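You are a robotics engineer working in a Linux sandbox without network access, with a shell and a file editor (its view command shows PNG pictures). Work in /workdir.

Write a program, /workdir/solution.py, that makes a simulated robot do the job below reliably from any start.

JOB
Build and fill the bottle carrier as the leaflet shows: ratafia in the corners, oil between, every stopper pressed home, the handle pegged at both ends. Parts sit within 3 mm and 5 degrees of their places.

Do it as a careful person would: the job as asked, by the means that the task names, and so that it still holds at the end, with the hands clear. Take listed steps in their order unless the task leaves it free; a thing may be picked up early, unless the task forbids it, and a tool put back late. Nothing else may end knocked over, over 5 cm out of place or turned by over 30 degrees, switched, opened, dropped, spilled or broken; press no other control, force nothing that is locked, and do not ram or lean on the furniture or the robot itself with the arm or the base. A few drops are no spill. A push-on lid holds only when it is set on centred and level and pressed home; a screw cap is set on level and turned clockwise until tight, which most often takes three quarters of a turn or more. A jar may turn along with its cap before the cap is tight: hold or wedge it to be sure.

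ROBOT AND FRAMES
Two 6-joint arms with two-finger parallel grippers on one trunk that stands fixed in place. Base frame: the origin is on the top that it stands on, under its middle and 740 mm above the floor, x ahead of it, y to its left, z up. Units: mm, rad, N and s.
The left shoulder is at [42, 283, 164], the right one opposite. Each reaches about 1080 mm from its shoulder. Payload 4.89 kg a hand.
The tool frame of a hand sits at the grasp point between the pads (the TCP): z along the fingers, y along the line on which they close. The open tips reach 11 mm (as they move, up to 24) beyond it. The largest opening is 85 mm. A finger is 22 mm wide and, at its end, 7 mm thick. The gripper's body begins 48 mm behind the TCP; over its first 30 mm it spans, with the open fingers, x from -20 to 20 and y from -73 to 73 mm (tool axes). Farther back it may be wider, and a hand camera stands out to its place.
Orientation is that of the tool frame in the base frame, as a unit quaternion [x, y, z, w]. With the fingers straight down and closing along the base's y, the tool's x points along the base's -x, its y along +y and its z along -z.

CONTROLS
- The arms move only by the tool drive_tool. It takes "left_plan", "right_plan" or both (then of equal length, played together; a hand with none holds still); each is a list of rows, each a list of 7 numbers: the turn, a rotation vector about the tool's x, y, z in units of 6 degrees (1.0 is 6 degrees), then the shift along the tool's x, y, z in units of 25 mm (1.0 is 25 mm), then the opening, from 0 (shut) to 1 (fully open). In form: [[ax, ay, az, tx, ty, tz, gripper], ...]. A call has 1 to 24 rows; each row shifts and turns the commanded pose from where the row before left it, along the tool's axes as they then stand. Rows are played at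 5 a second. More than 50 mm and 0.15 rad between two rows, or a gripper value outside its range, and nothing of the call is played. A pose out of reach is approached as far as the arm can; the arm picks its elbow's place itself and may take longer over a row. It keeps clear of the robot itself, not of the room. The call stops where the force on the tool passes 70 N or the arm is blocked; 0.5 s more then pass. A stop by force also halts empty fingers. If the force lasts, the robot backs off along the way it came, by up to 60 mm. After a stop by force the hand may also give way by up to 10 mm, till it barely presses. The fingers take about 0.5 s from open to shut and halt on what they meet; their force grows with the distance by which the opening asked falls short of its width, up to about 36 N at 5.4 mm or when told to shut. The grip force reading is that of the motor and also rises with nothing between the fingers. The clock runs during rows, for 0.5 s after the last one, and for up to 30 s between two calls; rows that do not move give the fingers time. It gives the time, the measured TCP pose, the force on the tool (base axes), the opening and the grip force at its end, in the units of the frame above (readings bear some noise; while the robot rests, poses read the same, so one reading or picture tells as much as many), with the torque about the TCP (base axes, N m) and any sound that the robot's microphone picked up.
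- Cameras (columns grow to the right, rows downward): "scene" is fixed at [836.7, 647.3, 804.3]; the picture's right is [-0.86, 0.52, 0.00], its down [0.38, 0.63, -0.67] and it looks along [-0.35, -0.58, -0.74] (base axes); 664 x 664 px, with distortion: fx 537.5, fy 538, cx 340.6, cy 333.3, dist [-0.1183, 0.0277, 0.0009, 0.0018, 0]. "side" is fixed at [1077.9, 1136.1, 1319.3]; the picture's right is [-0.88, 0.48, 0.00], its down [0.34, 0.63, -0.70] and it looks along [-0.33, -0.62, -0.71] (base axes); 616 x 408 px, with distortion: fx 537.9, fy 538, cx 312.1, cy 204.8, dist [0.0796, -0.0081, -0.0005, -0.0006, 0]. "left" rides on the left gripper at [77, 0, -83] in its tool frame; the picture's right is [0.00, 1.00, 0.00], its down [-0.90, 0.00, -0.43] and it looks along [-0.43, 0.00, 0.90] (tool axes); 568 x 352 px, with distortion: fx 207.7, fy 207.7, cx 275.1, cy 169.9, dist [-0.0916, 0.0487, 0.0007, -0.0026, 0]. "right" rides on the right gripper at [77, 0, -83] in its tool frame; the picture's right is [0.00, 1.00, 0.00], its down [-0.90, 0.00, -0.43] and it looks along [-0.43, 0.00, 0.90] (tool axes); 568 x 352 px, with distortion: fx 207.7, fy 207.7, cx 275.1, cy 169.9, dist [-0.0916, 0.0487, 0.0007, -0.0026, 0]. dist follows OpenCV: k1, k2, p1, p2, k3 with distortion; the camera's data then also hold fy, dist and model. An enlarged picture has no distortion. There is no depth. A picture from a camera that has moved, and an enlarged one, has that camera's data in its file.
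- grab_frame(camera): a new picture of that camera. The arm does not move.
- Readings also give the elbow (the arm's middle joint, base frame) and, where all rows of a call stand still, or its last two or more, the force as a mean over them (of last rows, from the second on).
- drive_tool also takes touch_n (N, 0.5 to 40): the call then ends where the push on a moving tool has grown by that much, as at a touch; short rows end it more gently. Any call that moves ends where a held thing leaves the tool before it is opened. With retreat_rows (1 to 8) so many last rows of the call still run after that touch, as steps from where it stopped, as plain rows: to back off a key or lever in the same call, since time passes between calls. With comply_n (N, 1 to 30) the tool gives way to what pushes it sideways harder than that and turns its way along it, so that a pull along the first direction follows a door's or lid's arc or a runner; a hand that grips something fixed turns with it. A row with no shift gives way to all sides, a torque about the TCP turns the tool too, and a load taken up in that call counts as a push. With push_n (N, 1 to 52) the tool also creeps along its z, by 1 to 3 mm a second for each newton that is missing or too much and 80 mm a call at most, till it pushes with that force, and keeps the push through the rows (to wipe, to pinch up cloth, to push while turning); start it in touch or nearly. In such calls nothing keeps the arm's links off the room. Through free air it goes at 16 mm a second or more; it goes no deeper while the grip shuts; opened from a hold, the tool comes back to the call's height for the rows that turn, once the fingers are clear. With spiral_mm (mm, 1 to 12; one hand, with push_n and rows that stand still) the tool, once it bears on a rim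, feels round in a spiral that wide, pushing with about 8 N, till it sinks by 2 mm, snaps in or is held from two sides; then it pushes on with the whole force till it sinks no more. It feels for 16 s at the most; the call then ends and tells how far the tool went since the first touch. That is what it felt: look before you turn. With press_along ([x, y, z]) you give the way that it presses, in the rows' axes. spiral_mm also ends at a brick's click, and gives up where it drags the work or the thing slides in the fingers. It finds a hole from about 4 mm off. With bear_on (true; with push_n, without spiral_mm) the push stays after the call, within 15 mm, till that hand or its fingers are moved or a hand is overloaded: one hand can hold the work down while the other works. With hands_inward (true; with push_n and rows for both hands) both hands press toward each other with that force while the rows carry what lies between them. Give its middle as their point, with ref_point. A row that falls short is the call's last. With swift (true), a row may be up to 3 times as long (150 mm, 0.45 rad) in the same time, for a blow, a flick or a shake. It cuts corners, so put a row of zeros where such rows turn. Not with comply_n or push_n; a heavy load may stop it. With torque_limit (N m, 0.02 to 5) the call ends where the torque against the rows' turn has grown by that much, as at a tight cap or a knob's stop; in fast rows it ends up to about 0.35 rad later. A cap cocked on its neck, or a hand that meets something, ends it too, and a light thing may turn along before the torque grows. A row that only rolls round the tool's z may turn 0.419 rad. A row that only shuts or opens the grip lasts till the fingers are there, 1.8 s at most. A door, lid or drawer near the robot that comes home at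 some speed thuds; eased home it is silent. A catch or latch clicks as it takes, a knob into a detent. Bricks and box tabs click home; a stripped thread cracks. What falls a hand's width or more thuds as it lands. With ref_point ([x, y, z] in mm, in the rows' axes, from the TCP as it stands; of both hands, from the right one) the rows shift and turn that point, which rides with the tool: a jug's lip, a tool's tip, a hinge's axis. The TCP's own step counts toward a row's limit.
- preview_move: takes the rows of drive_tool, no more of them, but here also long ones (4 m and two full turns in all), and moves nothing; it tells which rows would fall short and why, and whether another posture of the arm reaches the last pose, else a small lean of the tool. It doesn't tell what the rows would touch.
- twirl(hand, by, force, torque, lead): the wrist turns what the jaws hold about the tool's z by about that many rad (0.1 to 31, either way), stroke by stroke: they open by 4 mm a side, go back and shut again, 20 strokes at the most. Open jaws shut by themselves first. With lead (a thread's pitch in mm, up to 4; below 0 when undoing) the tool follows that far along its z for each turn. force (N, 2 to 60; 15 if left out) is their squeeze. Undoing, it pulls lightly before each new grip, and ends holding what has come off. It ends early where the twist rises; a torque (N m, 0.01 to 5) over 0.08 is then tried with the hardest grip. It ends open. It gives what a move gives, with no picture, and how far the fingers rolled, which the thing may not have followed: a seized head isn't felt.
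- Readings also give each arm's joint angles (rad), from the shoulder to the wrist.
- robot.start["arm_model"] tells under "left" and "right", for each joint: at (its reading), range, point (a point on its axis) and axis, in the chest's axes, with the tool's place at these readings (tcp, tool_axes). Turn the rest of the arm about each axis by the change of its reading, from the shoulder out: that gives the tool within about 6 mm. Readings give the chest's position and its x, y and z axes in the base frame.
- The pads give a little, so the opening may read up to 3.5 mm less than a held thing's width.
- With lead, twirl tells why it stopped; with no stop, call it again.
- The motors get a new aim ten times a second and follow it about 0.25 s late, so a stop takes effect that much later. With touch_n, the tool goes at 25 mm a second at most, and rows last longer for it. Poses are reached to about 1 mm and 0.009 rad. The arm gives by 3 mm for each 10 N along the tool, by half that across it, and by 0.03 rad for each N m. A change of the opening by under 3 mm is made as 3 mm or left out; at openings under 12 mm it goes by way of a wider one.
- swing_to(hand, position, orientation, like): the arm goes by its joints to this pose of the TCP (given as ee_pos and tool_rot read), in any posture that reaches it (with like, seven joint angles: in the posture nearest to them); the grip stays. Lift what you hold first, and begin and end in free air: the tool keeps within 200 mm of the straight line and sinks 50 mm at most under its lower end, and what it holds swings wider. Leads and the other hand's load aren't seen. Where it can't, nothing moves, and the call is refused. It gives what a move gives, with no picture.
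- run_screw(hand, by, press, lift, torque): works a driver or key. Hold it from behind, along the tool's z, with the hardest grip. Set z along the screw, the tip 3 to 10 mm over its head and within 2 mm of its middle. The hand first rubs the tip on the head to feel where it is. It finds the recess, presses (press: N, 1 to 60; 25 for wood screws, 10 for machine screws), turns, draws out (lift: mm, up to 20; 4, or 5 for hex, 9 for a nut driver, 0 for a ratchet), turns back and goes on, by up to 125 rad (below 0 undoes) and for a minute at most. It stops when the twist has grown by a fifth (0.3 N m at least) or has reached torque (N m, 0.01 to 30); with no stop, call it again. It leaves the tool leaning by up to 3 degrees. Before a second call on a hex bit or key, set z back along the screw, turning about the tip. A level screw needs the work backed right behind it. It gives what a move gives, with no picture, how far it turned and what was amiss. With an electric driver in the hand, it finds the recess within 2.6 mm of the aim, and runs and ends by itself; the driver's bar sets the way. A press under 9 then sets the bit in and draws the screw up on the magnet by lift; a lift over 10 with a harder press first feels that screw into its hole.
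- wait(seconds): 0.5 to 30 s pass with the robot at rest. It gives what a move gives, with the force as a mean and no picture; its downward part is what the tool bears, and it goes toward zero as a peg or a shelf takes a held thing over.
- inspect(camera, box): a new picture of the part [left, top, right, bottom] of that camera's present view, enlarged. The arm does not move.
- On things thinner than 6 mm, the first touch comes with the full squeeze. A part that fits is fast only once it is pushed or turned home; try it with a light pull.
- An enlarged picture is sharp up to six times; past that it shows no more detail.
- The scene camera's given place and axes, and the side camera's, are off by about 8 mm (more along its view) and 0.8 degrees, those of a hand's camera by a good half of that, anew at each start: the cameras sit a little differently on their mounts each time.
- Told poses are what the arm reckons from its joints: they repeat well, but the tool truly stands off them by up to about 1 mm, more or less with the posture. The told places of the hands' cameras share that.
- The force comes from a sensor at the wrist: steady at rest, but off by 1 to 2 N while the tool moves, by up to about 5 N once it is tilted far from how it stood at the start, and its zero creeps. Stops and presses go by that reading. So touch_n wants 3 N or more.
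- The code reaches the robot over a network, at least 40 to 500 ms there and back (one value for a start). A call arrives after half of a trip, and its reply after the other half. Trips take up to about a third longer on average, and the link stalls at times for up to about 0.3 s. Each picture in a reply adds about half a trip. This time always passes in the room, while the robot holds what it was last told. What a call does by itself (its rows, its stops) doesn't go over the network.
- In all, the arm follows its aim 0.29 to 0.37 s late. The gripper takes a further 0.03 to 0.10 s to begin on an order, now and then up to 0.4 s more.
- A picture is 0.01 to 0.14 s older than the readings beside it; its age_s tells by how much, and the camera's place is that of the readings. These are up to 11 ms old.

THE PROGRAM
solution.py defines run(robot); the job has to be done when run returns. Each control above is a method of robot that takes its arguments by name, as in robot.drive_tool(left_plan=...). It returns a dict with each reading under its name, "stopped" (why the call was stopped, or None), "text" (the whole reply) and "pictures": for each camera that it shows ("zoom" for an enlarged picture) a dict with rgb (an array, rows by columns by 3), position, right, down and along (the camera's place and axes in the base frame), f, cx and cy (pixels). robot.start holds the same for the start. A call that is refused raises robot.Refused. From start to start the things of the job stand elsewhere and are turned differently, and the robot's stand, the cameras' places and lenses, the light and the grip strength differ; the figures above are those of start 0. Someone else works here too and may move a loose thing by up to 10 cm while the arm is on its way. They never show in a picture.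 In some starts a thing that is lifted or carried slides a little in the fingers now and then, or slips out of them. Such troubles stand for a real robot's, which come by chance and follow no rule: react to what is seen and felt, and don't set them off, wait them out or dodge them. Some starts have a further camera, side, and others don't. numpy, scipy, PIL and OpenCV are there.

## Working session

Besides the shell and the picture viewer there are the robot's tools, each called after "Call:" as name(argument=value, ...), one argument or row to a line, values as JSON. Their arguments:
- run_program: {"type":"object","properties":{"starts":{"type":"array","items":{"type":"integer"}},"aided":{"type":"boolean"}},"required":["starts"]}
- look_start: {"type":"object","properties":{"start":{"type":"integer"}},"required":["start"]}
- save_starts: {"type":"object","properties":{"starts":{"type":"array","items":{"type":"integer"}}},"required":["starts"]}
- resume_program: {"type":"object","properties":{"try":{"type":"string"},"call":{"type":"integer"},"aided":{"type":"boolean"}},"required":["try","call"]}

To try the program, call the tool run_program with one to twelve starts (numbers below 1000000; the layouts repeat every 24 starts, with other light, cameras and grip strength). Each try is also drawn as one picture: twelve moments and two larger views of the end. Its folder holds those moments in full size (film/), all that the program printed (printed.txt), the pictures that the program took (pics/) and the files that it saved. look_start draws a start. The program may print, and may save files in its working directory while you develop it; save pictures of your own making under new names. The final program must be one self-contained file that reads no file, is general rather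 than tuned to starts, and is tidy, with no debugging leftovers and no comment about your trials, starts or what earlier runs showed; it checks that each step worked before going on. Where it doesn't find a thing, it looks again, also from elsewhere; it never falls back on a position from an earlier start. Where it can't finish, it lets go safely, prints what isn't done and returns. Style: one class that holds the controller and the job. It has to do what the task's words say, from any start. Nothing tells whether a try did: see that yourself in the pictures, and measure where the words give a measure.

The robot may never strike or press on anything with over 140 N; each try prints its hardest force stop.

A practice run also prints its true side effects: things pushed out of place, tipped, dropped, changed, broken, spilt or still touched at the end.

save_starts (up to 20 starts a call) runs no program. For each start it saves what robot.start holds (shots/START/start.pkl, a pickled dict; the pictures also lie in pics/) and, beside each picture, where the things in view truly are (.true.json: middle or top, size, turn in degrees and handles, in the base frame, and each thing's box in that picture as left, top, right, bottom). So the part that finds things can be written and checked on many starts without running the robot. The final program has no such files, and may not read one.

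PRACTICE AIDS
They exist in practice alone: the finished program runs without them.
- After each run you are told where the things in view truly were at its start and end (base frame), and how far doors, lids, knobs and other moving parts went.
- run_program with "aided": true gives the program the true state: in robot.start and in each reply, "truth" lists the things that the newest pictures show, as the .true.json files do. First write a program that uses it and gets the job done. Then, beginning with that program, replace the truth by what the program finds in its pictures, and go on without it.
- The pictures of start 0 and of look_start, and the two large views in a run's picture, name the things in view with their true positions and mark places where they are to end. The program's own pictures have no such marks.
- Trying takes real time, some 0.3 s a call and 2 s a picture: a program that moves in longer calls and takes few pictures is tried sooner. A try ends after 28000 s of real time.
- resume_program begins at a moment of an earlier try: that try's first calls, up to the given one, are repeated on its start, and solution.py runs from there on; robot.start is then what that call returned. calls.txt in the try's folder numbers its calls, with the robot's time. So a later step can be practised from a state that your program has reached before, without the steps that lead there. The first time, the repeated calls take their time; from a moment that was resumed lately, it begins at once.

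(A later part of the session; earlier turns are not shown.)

```bash
cd /workdir; sed -n 420,660p dev/p6_job.py
```

```text
        """The tool's pose that holds the part that way (base axes) off its place in the carrier."""
        return shift(*way) @ self.carrier.pose @ target @ inv(self.load[hand].grip)

    def short_of(self, hand, target, back=Z):
        """How far the held part still is from its place."""
        return back @ (self.tool(hand) @ self.load[hand].grip - self.carrier.pose @ target)[:3, 3]

    def slide_in(self, hand, target, back, depth, slack, offsets, tip=(0, 0, 0), spirals=0):
        """Moves the held part against the direction back until it bears on its seat; returns whether it does.

        Where it catches, it feels round in up to so many spirals; then it draws back and tries the next offset.
        """
        across = unit(np.cross(back, (self.carrier.pose @ target)[:3, 1]))
        short = lambda: self.short_of(hand, target, back)
        for first, second in offsets:
            goal = self.over(hand, target, back * (depth + 3) + across * first + np.cross(back, across) * second)
            self.move(hand, goal, pace=8)
            self.settle(hand, goal, 0.4, apply(self.load[hand].grip, tip), back)
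            touched = self.feel(hand, -back * 8, 4, 1.5) and short() > depth - 3
            touched = touched or self.feel(hand, -back * (short() + 6), 6, min(4, depth / 8))
            for _ in range(spirals):
                if short() >= slack:
                    self.spiral(hand, -back)
            if touched and -3.5 < short() < slack:
                return True
            self.move(hand, shift(*back * (depth + 7 - short())) @ self.aim[hand], pace=10)
            if not touched:
                break
        return False

    def approach(self, hand, seat, target):
        """Brings the held part to where it starts into its seat, after a look at the carrier from above the bottles."""
        way = HANDLING[seat.kind]
        off = lambda vector: self.over(hand, target, (self.carrier.pose @ seat.pose)[:3, :3] @ vector)
        self.travel(hand, off(way.lookout))
        if not np.allclose(way.lookout, way.entry):
            self.measure(hand, self.carrier)
            self.travel(hand, off(way.entry), touch_n=7)

    def put_board(self, hand, seat, target):
        """Slides a divider or the handle down into its grooves."""
        depth = RIM - seat.pose[2, 3]
        self.approach(hand, seat, target)
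        ends = SHAPES[seat.kind].skin[SHAPES[seat.kind].skin[:, 2] < 40]
        place = self.carrier.pose @ target
        watched = self.watch(hand, apply(shift(z=depth + 10) @ place, ends), place[:3, 1], [self.over(hand, target, 0 * Z)])
        self.sight(hand, watched)
        for offsets in OFFSETS:
            self.move(hand, self.over(hand, target, Z * (depth + 7)))
            self.sight(hand, watched)
            if self.slide_in(hand, target, Z, depth, 5, offsets[:2], spirals=2):
                return self.let_go(hand, "carrier", self.load[hand].grasp.thick + 12, Z * 70)
        raise Trouble(f"the {seat.kind} does not go in")

    def put_bottle(self, hand, seat, target):
        """Lowers a bottle into its cell. Glass can mislead the camera, so the grip as it was taken gets a try too."""
        bottle, taken = self.load[hand], self.load[hand].grip
        self.approach(hand, seat, target)
        self.sight(hand, False)
        for grip in (bottle.grip, taken):
            bottle.grip = grip
            self.move(hand, self.over(hand, target, Z * (BOTTLE_HEIGHT + 8)))
            self.glide(hand, line(self.aim[hand], self.over(hand, target, Z * (RIM + 6)), 5), touch_n=6)
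            if self.slide_in(hand, target, Z, RIM - FLOOR, 12, 2 * OFFSETS[1, 1:]):
                self.let_go(hand, "carrier", 38, Z * 70)
                return self.centre_bottle(hand, bottle, target)
        self.put_back()
        raise Trouble("the bottle does not go in")

    def find_mouth(self, bottle, view):
        mouth = fit(MOUTH, flat(*bottle.pose[:2, 3], 0, FLOOR), [view], [5, 5, 0, 0, 0, 0], blockers=self.in_the_way(bottle))
        if mouth.share < 0.5 or mouth.count < 30:
            raise Trouble("the bottle's mouth was not seen")
        bottle.pose = mouth.pose

    def centre_bottle(self, hand, bottle, target):
        """Looks where a bottle has come to stand, and shifts it if that is not the middle of its cell."""
        for _ in range(2):
            self.measure(hand, self.carrier)
            self.find_mouth(bottle, self.look(hand, apply(bottle.pose, MOUTH.edges[:, :3]), 14))
            place = self.carrier.pose @ target
            if apart(bottle.pose, place) < 1.5:
                return
            bottle.pose = shift(*(bottle.pose - place)[:3, 3]) @ place
            self.grab(hand, bottle, bottle.grasp)
            self.settle(hand, self.over(hand, target, Z * 3), 0.4)
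            self.feel(hand, -Z * 9, 4, 1.5)
            self.let_go(hand, "carrier", 38, Z * 70)

    def uncover(self, hand, points):
        """Shifts a hand along its heading until the part in it hides few of the points from its camera."""
        thing, ahead = self.load[hand], turn(Z * heading_of(self.aim[hand]))[:3, 0]
        poses = [shift(*ahead * step) @ self.aim[hand] for step in (0, -10, -20, 10, -30, 20, 30)]
        covered = [hidden((pose @ self.mount[hand])[:3, 3], points, placed(pose @ thing.grip, SHAPES[thing.kind].blocks)).mean()
                   for pose in poses]
        if covered[0] > 0.25:
            self.go(hand, poses[np.argmin(np.maximum(covered, 0.1))])

    def put_cork(self, hand, seat, target):
        """Sets a cork into its bottle's mouth."""
        bottle = self.bottle_under(seat)
        on_bottle = lambda: inv(self.carrier.pose) @ flat(*bottle.pose[:2, 3], yaw_of(self.carrier.pose @ target), seat.pose[2, 3])
        for offsets in OFFSETS:
            self.approach(hand, seat, on_bottle())
            self.uncover(hand, apply(bottle.pose, MOUTH.edges[:, :3]))
            view = self.look(hand, np.vstack([apply(self.tool(hand), self.carried(hand)), bottle.pose[:3, 3] + Z * 95]), 14)
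            self.measure_grip(hand, [view])
            self.find_mouth(bottle, view)
            if self.slide_in(hand, on_bottle(), Z, SHANK, 5, 1.5 * offsets):
                return self.let_go(hand, "carrier", 36, Z * 24)
        raise Trouble("the cork does not go in")

    def press_cork(self, seat):
        """Presses a cork home with shut fingers and feels how high it stands then."""
        cork, top = seat.part, seat.pose[2, 3] + CORK_HEIGHT
        hand, above = self.reach_over([*cork.pose[:2, 3], top + tip_reach(0) + 14])
        proud = lambda: self.tool(hand)[2, 3] - tip_reach(0) - top
        for force in (34, 40):
            if not self.feel(hand, -Z * 20, 4, 1.5) or not -2.5 < proud() < 9:
                raise Trouble("the cork is not where it was left")
            self.feel(hand, -Z * 22, force, 2)
            seat.pressed = abs(proud()) < (2.5 if self.read.get("heard") or force == 40 else 0.4)
            self.move(hand, shift(z=30 if seat.pressed else 0) @ above, pace=12)
            if seat.pressed:
                cork.pose = flat(*cork.pose[:2, 3], 0, seat.pose[2, 3])
                return
        raise Trouble("a cork does not go home")

    def reach_over(self, point):
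        """Brings the nearest hand that can get there to a point, fingers shut and down; returns the hand and its pose."""
        for hand in sorted(HANDS, key=lambda h: np.linalg.norm(self.tool(h)[:3, 3] - point)):
            self.make_way(hand)
            if self.jaws[hand]:
                self.set_jaws(hand, 0)
            for spin in (0, 60, -60, 120, -120, 180):
                pose = hand_pose(point, heading_of(self.aim[hand]) + spin * DEG)
                lowered = self.arm_room(hand, self.posture(hand, shift(z=-30) @ pose), pack(self.obstacles()), self.rival(hand))
                if lowered > 0 and self.go(hand, pose):
                    return hand, pose
        raise Trouble("no hand can get over the cork")

    def put_peg(self, hand, seat, target):
        """Pushes a peg through its socket and the handle's leg until its head meets the socket."""
        outward = lambda: -(self.carrier.pose @ target)[:3, 0]
        for offsets in OFFSETS:
            self.approach(hand, seat, target)
            place = self.carrier.pose @ target
            view = self.look(hand, np.vstack([apply(self.tool(hand), self.carried(hand)), apply(place, X * 9)]), 10)
            self.measure_grip(hand, [view])
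            hole = fit(HOLE, place, [view], [0, 3, 2.5, 0, 0, 0], blockers=self.in_the_way(self.carrier)[-2:])
            aimed = inv(self.carrier.pose) @ hole.pose if hole.share > 0.4 else target
            if self.slide_in(hand, aimed, outward(), PIN_TIP - 9, 1.5, 1.5 * offsets, X * PIN_TIP):
                return self.let_go(hand, "carrier", 30, outward() * 25 + Z * 10)
        raise Trouble("the peg does not go in")

    # ------------------------------------------------------------ the job

    def take_for(self, seat):
        """Gets a part for a seat into a hand; returns the hand and the way round in which the part is to go in."""
        for _ in range(6):
            for hand, thing in self.load.items():
                if thing and thing.kind == seat.kind:
                    hold = Bag(hand=hand, thing=thing, grasp=thing.grasp, grip=thing.grip, lifted=self.aim[hand])
                    target = self.best_target(hold, seat)[1]
                    if target is not None:
                        return hand, target
            self.put_back()
            if seat.kind == "bottle":
                self.free_pegs()
            hold = self.choose(seat, self.suiting(seat))
            self.pick(hold) if hold else self.bring_to_hand(seat)
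        raise Trouble(f"there is no way to bring the {seat.kind} to its place")

    def fill(self, seat):
        """Puts a part into a seat."""
        hand, target = self.take_for(seat)
        thing = self.load[hand]
        put = {"bottle": self.put_bottle, "cork": self.put_cork, "peg": self.put_peg}.get(seat.kind, self.put_board)
        try:
            put(hand, seat, target)
        finally:
            seat.part = thing if thing.where == "carrier" else None

    def lift_hands(self):
        """Takes both hands straight up, clear of the things on the table."""
        for hand in HANDS:
            self.attempt(lambda: self.rise(hand, 200 - self.present_gauge(hand).lowest(self.aim[hand])))

    def build(self):
        """Does what is still to do, in the leaflet's order."""
        if not self.all_of("bottle", "carrier"):
            self.make_room()
        for seat in self.seats:
            if seat.part is None:
                self.fill(seat)
            if seat.kind == "cork" and not seat.pressed:
                self.press_cork(seat)

    def undone(self):
        return [f"{seat.kind} not {'pressed home' if seat.part else 'in place'}" for seat in self.seats
                if seat.part is None or (seat.kind == "cork" and not seat.pressed)]

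    @staticmethod
    def attempt(*steps):
        """Runs steps until one meets trouble; returns whether none did."""
        try:
            for step in steps:
                step()
            return True
        except Trouble as trouble:
            print("Trouble:", trouble)
            return False

    def work(self):
        """Builds, and after any trouble looks at everything anew, for as long as that gets it further."""
        setbacks = []
        while not self.attempt(self.lift_hands, self.survey, self.build):
            setbacks.append(len(self.undone()))
            if setbacks.count(setbacks[-1]) == TRIES:
                break
            if setbacks.count(setbacks[-1]) > 1:
                self.attempt(self.lift_hands, self.put_back)
        self.attempt(self.lift_hands, self.put_back)
        self.attempt(self.lift_hands, *(lambda hand=hand: self.park(hand) for hand in HANDS))
        print("Not done: " + "; ".join(self.undone()) if self.undone() else "The carrier is built and filled.")


def run(robot):
    CarrierJob(robot).work()
```

```bash
cd /workdir; cat dev/p3_vision.py dev/p4_search.py
```

```text
# ---------------------------------------------------------------- fitting shapes to pictures

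def make_view(picture, pose, blockers=()):
    """An undistorted picture with its camera's pose and the blocks that hide parts of it."""
    return Bag(rgb=picture["rgb"], pose=pose, f=picture["f"], centre=np.array([picture["cx"], picture["cy"]]),
               blockers=list(blockers), slopes={})


def project(view, points):
    local = (points - view.pose[:3, 3]) @ view.pose[:3, :3]
    return view.centre + view.f * local[..., :2] / np.maximum(local[..., 2:], 1.0)


def in_picture(view, pixels, border=3):
    height, width = view.rgb.shape[:2]
    return ((pixels >= border) & (pixels < [width - 1 - border, height - 1 - border])).all(axis=-1)


def sample(image, pixels):
    where = pixels.astype(np.float32).reshape(-1, pixels.shape[-2], 2)
    values = cv2.remap(image, where, None, cv2.INTER_LINEAR, borderMode=cv2.BORDER_REPLICATE)
    return values.reshape(pixels.shape[:-1] + image.shape[2:])


def contrast(view, pixels, normals, blur, tone):
    """How strong an edge with each normal is at its pixels, relative to the brightness there."""
    key = round(blur, 1)
    if key not in view.slopes:
        smooth = cv2.GaussianBlur(view.rgb.astype(np.float32), (0, 0), key)
        level = cv2.GaussianBlur(smooth.mean(axis=2), (0, 0), 2 * key + 2)[..., None] + 20
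        view.slopes[key] = [cv2.Scharr(smooth, -1, *d) * (key + 0.7) / (13 * level) for d in ((1, 0), (0, 1))]
    across = sum(sample(image, pixels) * normals[..., k:k + 1] for k, image in enumerate(view.slopes[key]))
    return np.linalg.norm(across, axis=-1) / 1.5 if tone is None else np.maximum(-across @ tone, 0)


def outline(part, pose, view, blockers=()):
    """The edge samples of a part that a view shows: points on the part, and outward normals in the picture."""
    eye = apply(inv(pose), view.pose[:3, 3])
    edges = part.edges
    rays = unit(eye - edges[:, :3])
    front1, front2 = (edges[:, 6:9] * rays).sum(1) > 0, (edges[:, 9:12] * rays).sum(1) > 0
    crease = front1 & front2
    keep = ((front1 != front2) | (crease & (edges[:, 12] > 0))) & (abs((edges[:, 3:6] * rays).sum(1)) < 0.97)
    keep &= in_picture(view, project(view, apply(pose, edges[:, :3])), 5)
    edges, crease = edges[keep], crease[keep]
    outward = edges[:, 9:12] + edges[:, 6:9] * np.where(crease, -1, 1)[:, None]
    points = apply(pose, edges[:, :3])
    seen = ~hidden(eye, edges[:, :3] + 0.7 * (edges[:, 6:9] + edges[:, 9:12]), part.blocks)
    seen &= ~hidden(view.pose[:3, 3], points, view.blockers + list(blockers))
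    pixels = project(view, points)
    along = unit(project(view, points + edges[:, 3:6] @ pose[:3, :3].T * 0.1) - pixels)
    normals = np.c_[-along[:, 1], along[:, 0]]
    side = ((project(view, points + outward @ pose[:3, :3].T * 0.1) - pixels) * normals).sum(1)
    return edges[seen, :3], (normals * np.where(side < 0, -1, 1)[:, None])[seen]


def match(part, pose, view, reach, blockers=()):
    """The picture's edge next to each visible sample, within reach (pixels)."""
    points, normals = outline(part, pose, view, blockers)
    if not len(points):
        return Bag(points=points, normals=normals, pixels=normals, found=np.zeros(0, bool), offset=np.zeros(0))
    pixels = project(view, apply(pose, points))
    steps = np.arange(-np.ceil(reach) - 1, np.ceil(reach) + 1.1, 0.5)
    spots = pixels[:, None] + normals[:, None] * steps[:, None]
    along = np.c_[-normals[:, 1], normals[:, 0]][:, None] * 1.5
    profile = sum(contrast(view, spots + along * k, normals[:, None], 0.8, part.tone) for k in (-1, 0, 1)) / 3
    inner = profile[:, 1:-1]
    peaks = (inner >= profile[:, :-2]) & (inner > profile[:, 2:])
    best = (np.sqrt(inner) * peaks * np.exp(-(steps[1:-1] / reach) ** 2)).argmax(axis=1)
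    before, top, after = (profile[np.arange(len(best)), best + k] for k in range(3))
    offset = steps[best + 1] + 0.25 * np.clip((before - after) / np.minimum(before - 2 * top + after, -1e-9), -1, 1)
    found = (top > 0.06) & (top >= before) & (top >= after)
    return Bag(points=points, normals=normals, pixels=pixels + normals * offset[:, None], found=found, offset=offset)


def misfit(view, pose, matches):
    return ((matches.pixels - project(view, apply(pose, matches.points))) * matches.normals).sum(1)[matches.found]


def scale_of(view, pose, part):
    """Pixels for each mm at the part."""
    return view.f / np.linalg.norm(apply(pose, part.edges[:, :3].mean(axis=0)) - view.pose[:3, 3])


def sweep(part, pose, views, span, pivot, blockers, budget):
    """The pose on a grid of +-span round the given one whose edges agree best with the views."""
    arms = part.edges[:, :3] - pivot
    travel = span * np.r_[1, 1, 1, [np.linalg.norm(np.cross(axis, arms), axis=1).max() for axis in (X, Y, Z)]]
    pitch = 0.7
    while np.prod(2 * np.round(travel / pitch) + 1) > budget:
        pitch *= 1.1
    ticks = [np.linspace(-s, s, 2 * n + 1) if n else [0] for s, n in zip(span, np.round(travel / pitch).astype(int))]
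    steps = np.stack(np.meshgrid(*ticks), -1).reshape(-1, 6)
    turns = Rotation.from_rotvec(steps[:, 3:]).as_matrix()
    score = np.zeros(len(steps))
    for view in views:
        points, normals = outline(part, pose, view, blockers)
        if len(points) > 5:
            every = len(points) // 160 + 1
            tried = (points[::every] - pivot) @ turns.transpose(0, 2, 1) + steps[:, None, :3] + pivot
            blur = np.clip(0.45 * pitch * scale_of(view, pose, part), 0.8, 8)
            strength = contrast(view, project(view, apply(pose, tried)), normals[::every], blur, part.tone)
            score += np.tanh(strength / 0.2).sum(axis=1) * np.sqrt(every)
    score *= 1 - 0.04 * ((steps / np.maximum(span, 1e-9)) ** 2).max(axis=1)
    return pose @ shift(*pivot) @ nudge(steps[score.argmax()]) @ shift(*-pivot), pitch


def fit(part, guess, views, span, pivot=(0, 0, 0), blockers=(), budget=2500):
    """The part's pose within about +-span (shift, turn about the pivot, in its own axes) of the guess.

    Also gives the share of its edges that the pictures bear out, their count and the pose's covariance.
    """
    span, pivot = np.asarray(span, float), np.asarray(pivot, float)
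    pose, pitch = sweep(part, guess, views, span, pivot, blockers, budget)
    free = span > 0
    prior = np.diag(1 / span[free] ** 2)
    about = lambda step: shift(*pivot) @ nudge(step) @ shift(*-pivot)
    for reach in (max(1.5 * pitch, 1.5), max(0.7 * pitch, 0.9), 0.6, 0.4):
        scales = [scale_of(view, pose, part) for view in views]
        sets = [match(part, pose, view, max(1.8, reach * s), blockers) for view, s in zip(views, scales)]
        width = np.concatenate([np.full(m.found.sum(), max(0.6, 0.35 * reach * s)) for m, s in zip(sets, scales)])
        errors = lambda at: np.concatenate([misfit(view, at, m) for view, m in zip(views, sets)])
        error = errors(pose)
        slope = np.array([(error - errors(pose @ about(d * 1e-3))) * 1e3 for d in np.eye(6)[free]]).T
        step, drift = np.zeros(6), step_of(shift(*-pivot) @ inv(guess) @ pose @ shift(*pivot))[free]
        for _ in range(6):
            weight = 0.25 / (1 + ((error - slope @ step[free]) / width) ** 2) ** 2
            normal = slope.T @ (slope * weight[:, None]) + prior
            step[free] = np.linalg.solve(normal, slope.T @ (weight * error) - prior @ drift)
        pose = pose @ about(step)
    close = abs(errors(pose)) < 2 * width
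    covariance = np.zeros((6, 6))
    covariance[np.ix_(free, free)] = np.linalg.inv(normal)
    return Bag(pose=pose, share=close.sum() / max(1, sum(len(m.points) for m in sets)), count=close.sum(),
               covariance=covariance)


def calibrate(mount, pad_views, views, carrier):
    """The camera's pose on its hand that best explains its pictures of the pads and of the carrier."""
    part, scale = SHAPES["carrier"], np.array([1, 1, 1, 0.01, 0.01, 0.01])
    fits = [fit(part, carrier, [view], [12, 12, 0, 0, 0, 4 * DEG]) for view in views]
    sights = [(view, f.pose) for view, f in zip(views, fits) if f.count > 100 and f.share > 0.5]
    for reach in (5, 3, 3):
        pads = [(view, match(PADS, view.tool, view, reach)) for view in pad_views]
        rims = [(view, match(part, pose, view, 2)) for view, pose in sights]

        def errors(step):
            for view in pad_views + views:
                view.pose = view.tool @ mount @ nudge(step[:6] * scale)
            at = carrier @ flat(step[6], step[7], step[8] / 100)
            return np.concatenate([misfit(view, view.tool, m) / 2 for view, m in pads]
                                  + [misfit(view, at, m) for view, m in rims] + [step / 20])

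        step = optimize.least_squares(errors, np.zeros(9), loss="cauchy", f_scale=0.5).x
        errors(step)
        mount, carrier = mount @ nudge(step[:6] * scale), carrier @ flat(step[6], step[7], step[8] / 100)
        sights = [(view, carrier) for view, _ in sights]
    return mount if len(sights) > 1 else None


# ---------------------------------------------------------------- searching the table

TABLE = np.array([[-60.0, -600.0], [740.0, 600.0]])


def level_grid(corners, z, pitch):
    return np.stack(np.meshgrid(*(np.arange(a, b, pitch) for a, b in corners.T), [z], indexing="ij"), -1)[:, :, 0]


def tints(view):
    """A picture's colours as log ratios to the bare table's, which is the greenest large area in it."""
    if not hasattr(view, "tints"):
        logs = np.log(view.rgb.astype(np.float32) + 8)
        pixels = project(view, level_grid(TABLE, 0, 8))
        colours = sample(logs, pixels)[in_picture(view, pixels)]
        warmth = colours[:, 0] - colours[:, 1]
        view.tints = logs - np.median(colours[abs(warmth - np.percentile(warmth, 20)) < 0.06], axis=0)
    return view.tints


def uncovered_tints(view, blocks=()):
    """A picture's tints, infinite where its blockers or the blocks stand."""
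    image = tints(view).copy()
    for block in view.blockers + list(blocks):
        corners = skin([block], 15 if block[2] else np.inf)
        if apply(inv(view.pose), corners)[:, 2].min() > 5:
            cv2.fillConvexPoly(image, cv2.convexHull(project(view, corners).astype(np.int32)), (np.inf,) * 3)
    return image


def colours_of(tint):
    """How light, how warm and how yellow tints are; those that are not known count as the table's."""
    red, green, blue = np.moveaxis(np.nan_to_num(tint, posinf=0), -1, 0)
    return Bag(light=red, warm=red - green, yellow=green - blue)


def colours_at(views, points):
    """The colours in which most of the views show a grid of points."""
    images, strips = [uncovered_tints(view) for view in views], []
    for strip in np.array_split(points, len(points) // 40 + 1):
        pixels = [project(view, strip) for view in views]
        layers = np.sort(np.stack([np.where(in_picture(view, at)[..., None], sample(image, at), np.inf)
                                   for view, image, at in zip(views, images, pixels)], -1))
        count = np.isfinite(layers).sum(axis=-1, keepdims=True)
        strips.append(sum(np.take_along_axis(layers, k, -1) for k in (np.maximum(count - 1, 0) // 2, count // 2)) / 2)
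    return colours_of(np.vstack(strips)[..., 0])


def ramp(value, low, high):
    return np.clip((value - low) / (high - low), 0, 1)


def pale_wood(c):
    return np.maximum(c.light + c.warm, -0.2) * ramp(c.yellow, 0.7, 0.45) * ramp(c.warm, 0.0, 0.25)


def brown(c):
    return 2.2 * np.clip(c.warm, 0, 0.42) * ramp(c.light, 0.7, 0.5) * ramp(c.yellow, 0.5, 0.3)


def paper(c):
    return ramp(c.light, 0.1, 0.6) * ramp(c.warm, 0.4, 0.3) * ramp(c.yellow, 0.4, 0.2)


def lightness(c):
    return np.clip(c.light, -2, 0.3) + 2


def dots(*corners, count=12):
    """Points along the path through the corners."""
    corners = np.array(corners, float)
    return np.vstack([np.linspace(a, b, count, endpoint=len(corners) == 2) for a, b in zip(corners, corners[1:])])


def outline_dots(x, y, count=8):
    return dots((x, y), (-x, y), (-x, -y), (x, -y), (x, y), count=count)


def arc(radius, start=0.0, length=2 * np.pi):
    angles = start + np.linspace(0, length, 10, endpoint=False)
    return radius * np.c_[np.cos(angles), np.sin(angles)]


def half_arcs(radius):
    return [arc(radius, k * np.pi / 2, np.pi) for k in range(4)]


def sign(colour, z, base, period, on, off, pitch=2.0):
    """How a part whose origin is at height base shows at height z: spots with the colour, and spots without."""
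    return Bag(colour=colour, z=z, base=base, period=period, on=on, off=off, pitch=pitch)


def bar_sign(z, base, half, gap):
    on = [dots((0, 0), (s * (half - 24), 0), count=6) for s in SIDES]
    on += [dots((s * (half - 22), 0), (s * (half - 3), 0), count=5) for s in SIDES]
    off = [dots((-half, s * gap), (half, s * gap)) for s in SIDES]
    off.append(np.vstack([dots((s * (half + 6), 0), (s * (half + 13), 0), count=3) for s in SIDES]))
    return sign(pale_wood, z, base, np.pi, on, off)


SIGNS = {
    "leaflet": sign(paper, 4, 0, 2 * np.pi, [dots((-7, 0), (-7, s * 202)) for s in SIDES],
                    [dots((7, -200), (7, 200), count=20)] + [dots((-5, s * 218), (-20, s * 232), count=4) for s in SIDES], 4),
    "carrier": sign(pale_wood, RIM, 0, np.pi, [outline_dots(81, 54.5)], [outline_dots(92, 65.5)]),
    "handle": bar_sign(176, 12, 92, 20),
    "long divider": bar_sign(60, 12, 76, 10),
    "short divider": bar_sign(60, 12, 50, 10),
    "cork": sign(pale_wood, 34, 6, 0, [arc(4), arc(10)], half_arcs(19)),
    "bottle": sign(lightness, BOTTLE_HEIGHT - 1, 0, 0, half_arcs(10.5), [arc(2), arc(5.5)], 1.5),
    "peg": sign(brown, 12, 9, 2 * np.pi, [outline_dots(6, 6, 2), dots((11, 0), (25, 0), count=5)],
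                [dots((15, 10), (30, 10), (38, 0), (30, -10), (15, -10), count=3),
                 dots((8, 16), (-16, 16), (-16, -16), (8, -16), count=4)], 1.5),
}


def table_top(views):
    """The outline of the table, as far as the views show it."""
    grid = level_grid(TABLE, 0, 6)
    colours = colours_at(views, grid)
    bare = (colours.warm < 0.08) & (abs(colours.yellow) < 0.12) & (abs(colours.light) < 0.6) & (colours.light != 0)
    return cv2.convexHull(grid[ndimage.binary_opening(bare, iterations=3)][:, :2].astype(np.float32))


def within(outline, point):
    """How far a point lies inside an outline."""
    return cv2.pointPolygonTest(outline, (float(point[0]), float(point[1])), True)


def spots(kind, views, corners, table, known, most):
    """The poses on the table, outside of the known blocks, at which the views look most like a part."""
    look = SIGNS[kind]
    grid = level_grid(corners, look.z, look.pitch)
    plan = look.colour(colours_at(views, grid)).astype(np.float32)
    on_table = cv2.fillConvexPoly(np.zeros(plan.shape, np.uint8), ((table - corners[0]) / look.pitch).astype(np.int32)[..., ::-1], 1)
    anchors, stride = np.flatnonzero((plan > 0.3) & (on_table > 0)), (plan.shape[1], 1)
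    reach = max(np.linalg.norm(region, axis=1).max() for region in look.on) / look.pitch
    rows = []
    for yaw in np.linspace(0, look.period, int(look.period * reach / 1.3) + 1, endpoint=False):
        regions = [np.round(region @ turn(Z * yaw)[:2, :2].T / look.pitch).astype(int) @ stride for region in look.on + look.off]
        middles, weakest, strongest = anchors - regions[0][0], np.full(len(anchors), np.inf), np.zeros(len(anchors))
        for k, region in enumerate(regions):
            mean = sum(plan.take(middles + offset, mode="clip") for offset in region) / len(region)
            weakest, strongest = (np.minimum(weakest, mean), strongest) if k < len(look.on) else (weakest, np.maximum(strongest, mean))
            keep = weakest - strongest > 0.3
            middles, weakest, strongest = middles[keep], weakest[keep], strongest[keep]
        rows.append(np.c_[grid.reshape(-1, 3).take(middles, axis=0, mode="clip")[:, :2], np.full(len(middles), yaw), weakest - strongest])
    rows, found = np.vstack(rows), []
    while len(rows) and len(found) < most:
        x, y, yaw, score = rows[rows[:, 3].argmax()]
        rows = rows[np.hypot(rows[:, 0] - x, rows[:, 1] - y) > 24]
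        if within(table, (x, y)) > 5 and distance_to(known, np.array([[x, y, z] for z in (4, 30, 60)])).min() > 5:
            found.append((flat(x, y, yaw, look.base), score))
    return found


def holds_oil(views, bottle):
    points = apply(bottle, level_grid(np.array([[-6, -6], [7, 7]]), 75, 3))
    return np.median(colours_at(views, points).yellow) > 0.5


def best_views(views, pose, most=5):
    """The views that show a place from nearest by."""
    point = pose[:3, 3] + Z * 40
    showing = [view for view in views if in_picture(view, project(view, point), 15)
               and not hidden(view.pose[:3, 3], point[None], view.blockers)[0]]
    return sorted(showing, key=lambda view: np.linalg.norm(view.pose[:3, 3] - point))[:most]


def find(kind, views, corners, table, known, most, least):
    """The poses of up to so many parts of a kind that have at least that merit, the likeliest first."""
    found = []
    for pose, score in spots(kind, views, corners, table, known, most + 3):
        seen_in = best_views(views, pose)
        if seen_in:
            spin = 4 * DEG * (SIGNS[kind].period > 0) * (1 + 2 * (kind == "peg"))
            result = fit(SHAPES[kind], pose, seen_in, [6, 6, 0, 0, 0, spin], blockers=known, budget=600)
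            found.append((score * (result.share * result.count / (result.count + 50 * result.share + 1)) ** 2, result.pose))
    return [pose for merit, pose in sorted(found, key=lambda item: -item[0])[:most] if merit > least]


# ---------------------------------------------------------------- searching for a part that has fallen

def evidence(kind, view, table, known):
    """A picture that is 1 where a part's colour shows, -1 on the bare table, and 0 off it or where known blocks stand."""
    tint = uncovered_tints(view, known)
    colours = colours_of(tint)
    value = 1.15 * ramp(SIGNS[kind].colour(colours), 0.45, 0.7) - 0.85 * ramp(colours.warm, 0.25, 0.12) - 0.15
    border = np.c_[dots(*table[:, 0], table[0, 0]), np.zeros(12 * len(table))]
    border = border[apply(inv(view.pose), border)[:, 2] > 50]
    top = cv2.fillConvexPoly(np.zeros(value.shape, np.uint8), cv2.convexHull(project(view, border).astype(np.int32)), 1)
    return np.pad((value * top * np.isfinite(tint[..., 0]))[1:-1, 1:-1], 1).astype(np.float32)


def clouds(kind, views, table, known):
    """Sets of points above the table that the views agree to show in a part's colour, the largest first."""
    grid = np.array([level_grid(TABLE, z, 5) for z in np.arange(4, SHAPES[kind].skin[:, 2].max() + 35, 8)])
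    votes, voters = np.zeros((2,) + grid.shape[:-1])
    for view in views:
        vote = sample(evidence(kind, view, table, known), project(view, grid))
        votes, voters = votes + vote, voters + abs(vote)
    labels, _ = ndimage.label((votes > 2.5) & (votes > 0.7 * voters), np.ones((3, 3, 3)))
    found = [grid[cells] for cells in ndimage.value_indices(labels, ignore_value=0).values()]
    found = [cloud for cloud in found if len(cloud) > 5 and within(table, cloud.mean(axis=0)) > 0]
    return sorted(found, key=len, reverse=True)


def surface(part, count, dice):
    """Points spread evenly over a part's surface, and their normals."""
    points = dice.uniform(part.skin.min(axis=0), part.skin.max(axis=0), (100 * count, 3))
    points = points[abs(distance_to(part.blocks, points) + 0.5) < 0.5][:count]
    slopes = [distance_to(part.blocks, points + step) - distance_to(part.blocks, points - step) for step in np.eye(3) / 10]
    return points, unit(np.stack(slopes, -1))


def trace(kind, views, table, known, cloud):
    """The pose, anyhow about the cloud, in which a part fills its colour's patch in the views; as fit gives it."""
    part, dice = SHAPES[kind], np.random.default_rng(0)
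    points, normals = surface(part, 150, dice)
    middle, size = (part.edges[:, :3].min(axis=0) + part.edges[:, :3].max(axis=0)) / 2, np.linalg.norm(points.std(axis=0))
    images = [evidence(kind, view, table, known) for view in views]

    def filling(turns, places, blur):
        at = (points - middle) @ turns.transpose(0, 2, 1) + places[:, None]
        score = np.minimum(at[..., 2].min(axis=1) + 2, 0) / 50
        for view, image in zip(views, images):
            smooth = cv2.GaussianBlur(image, (0, 0), blur * view.f / np.linalg.norm(view.pose[:3, 3] - cloud[0]))
            facing = abs((unit(places - view.pose[:3, 3])[:, None] @ turns)[:, 0] @ normals.T)
            score += (facing * sample(smooth, project(view, at))).mean(axis=1) / len(views)
        return score

    turns = Rotation.from_quat(dice.normal(size=(600, 4))).as_matrix()
    places = dice.choice(cloud, len(turns)) - (turns @ dice.choice(points - middle, len(turns))[..., None])[..., 0]
    for stride in np.geomspace(size / 2, 0.6, 30):
        steps = dice.normal(size=(len(turns), 8, 6)) * stride * np.linspace(0, 1, 8)[:, None]
        turns = Rotation.from_rotvec(steps[..., 3:].reshape(-1, 3) / size).as_matrix() @ turns.repeat(8, axis=0)
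        places = (places[:, None] + steps[..., :3]).reshape(-1, 3)
        scores = filling(turns, places, 0.5 + stride / 3).reshape(-1, 8)
        best = (8 * np.arange(len(scores)) + scores.argmax(axis=1))[np.argsort(-scores.max(axis=1))]
        turns, places = turns[best[:len(best) * 9 // 10]], places[best[:len(best) * 9 // 10]]
    results = []
    for rotation, place in zip(turns[:3], places):
        for flip in (0 * X, X, Y, Z):
            guess = nudge(np.r_[place, Rotation.from_matrix(rotation).as_rotvec()]) @ turn(flip * np.pi) @ shift(*-middle)
            result = fit(part, guess, views, [2.5] * 3 + [3 / size] * 3, middle, known, 800)
            result.merit = result.share * filling(result.pose[None, :3, :3], apply(result.pose, middle)[None], 0.5)[0]
            results.append(result)
    best = max(results, key=lambda result: result.merit)
    best.pose = at_rest(kind, best.pose)
    return best


def at_rest(kind, pose):
    """A pose that looks the same: the best way up, and level with the table if it is nearly so."""
    axis, step = {"cork": (Z, 2), "peg": (X, 90)}.get(kind, (Z, 180))
    pose = max((pose @ turn(axis * spin * DEG) for spin in range(0, 360, step)), key=lambda at: at[2, 0] + at[2, 2])
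    points, up = SHAPES[kind].skin, pose[2, :3]
    middle, tilt = points.mean(axis=0), np.cross(np.round(up), up)
    level = pose @ shift(*middle) @ turn(tilt) @ shift(*-middle)
    height = apply(level, points)[:, 2].min()
    return shift(z=-height) @ level if abs(up).max() > np.cos(5 * DEG) and abs(height) < 2 else pose
```

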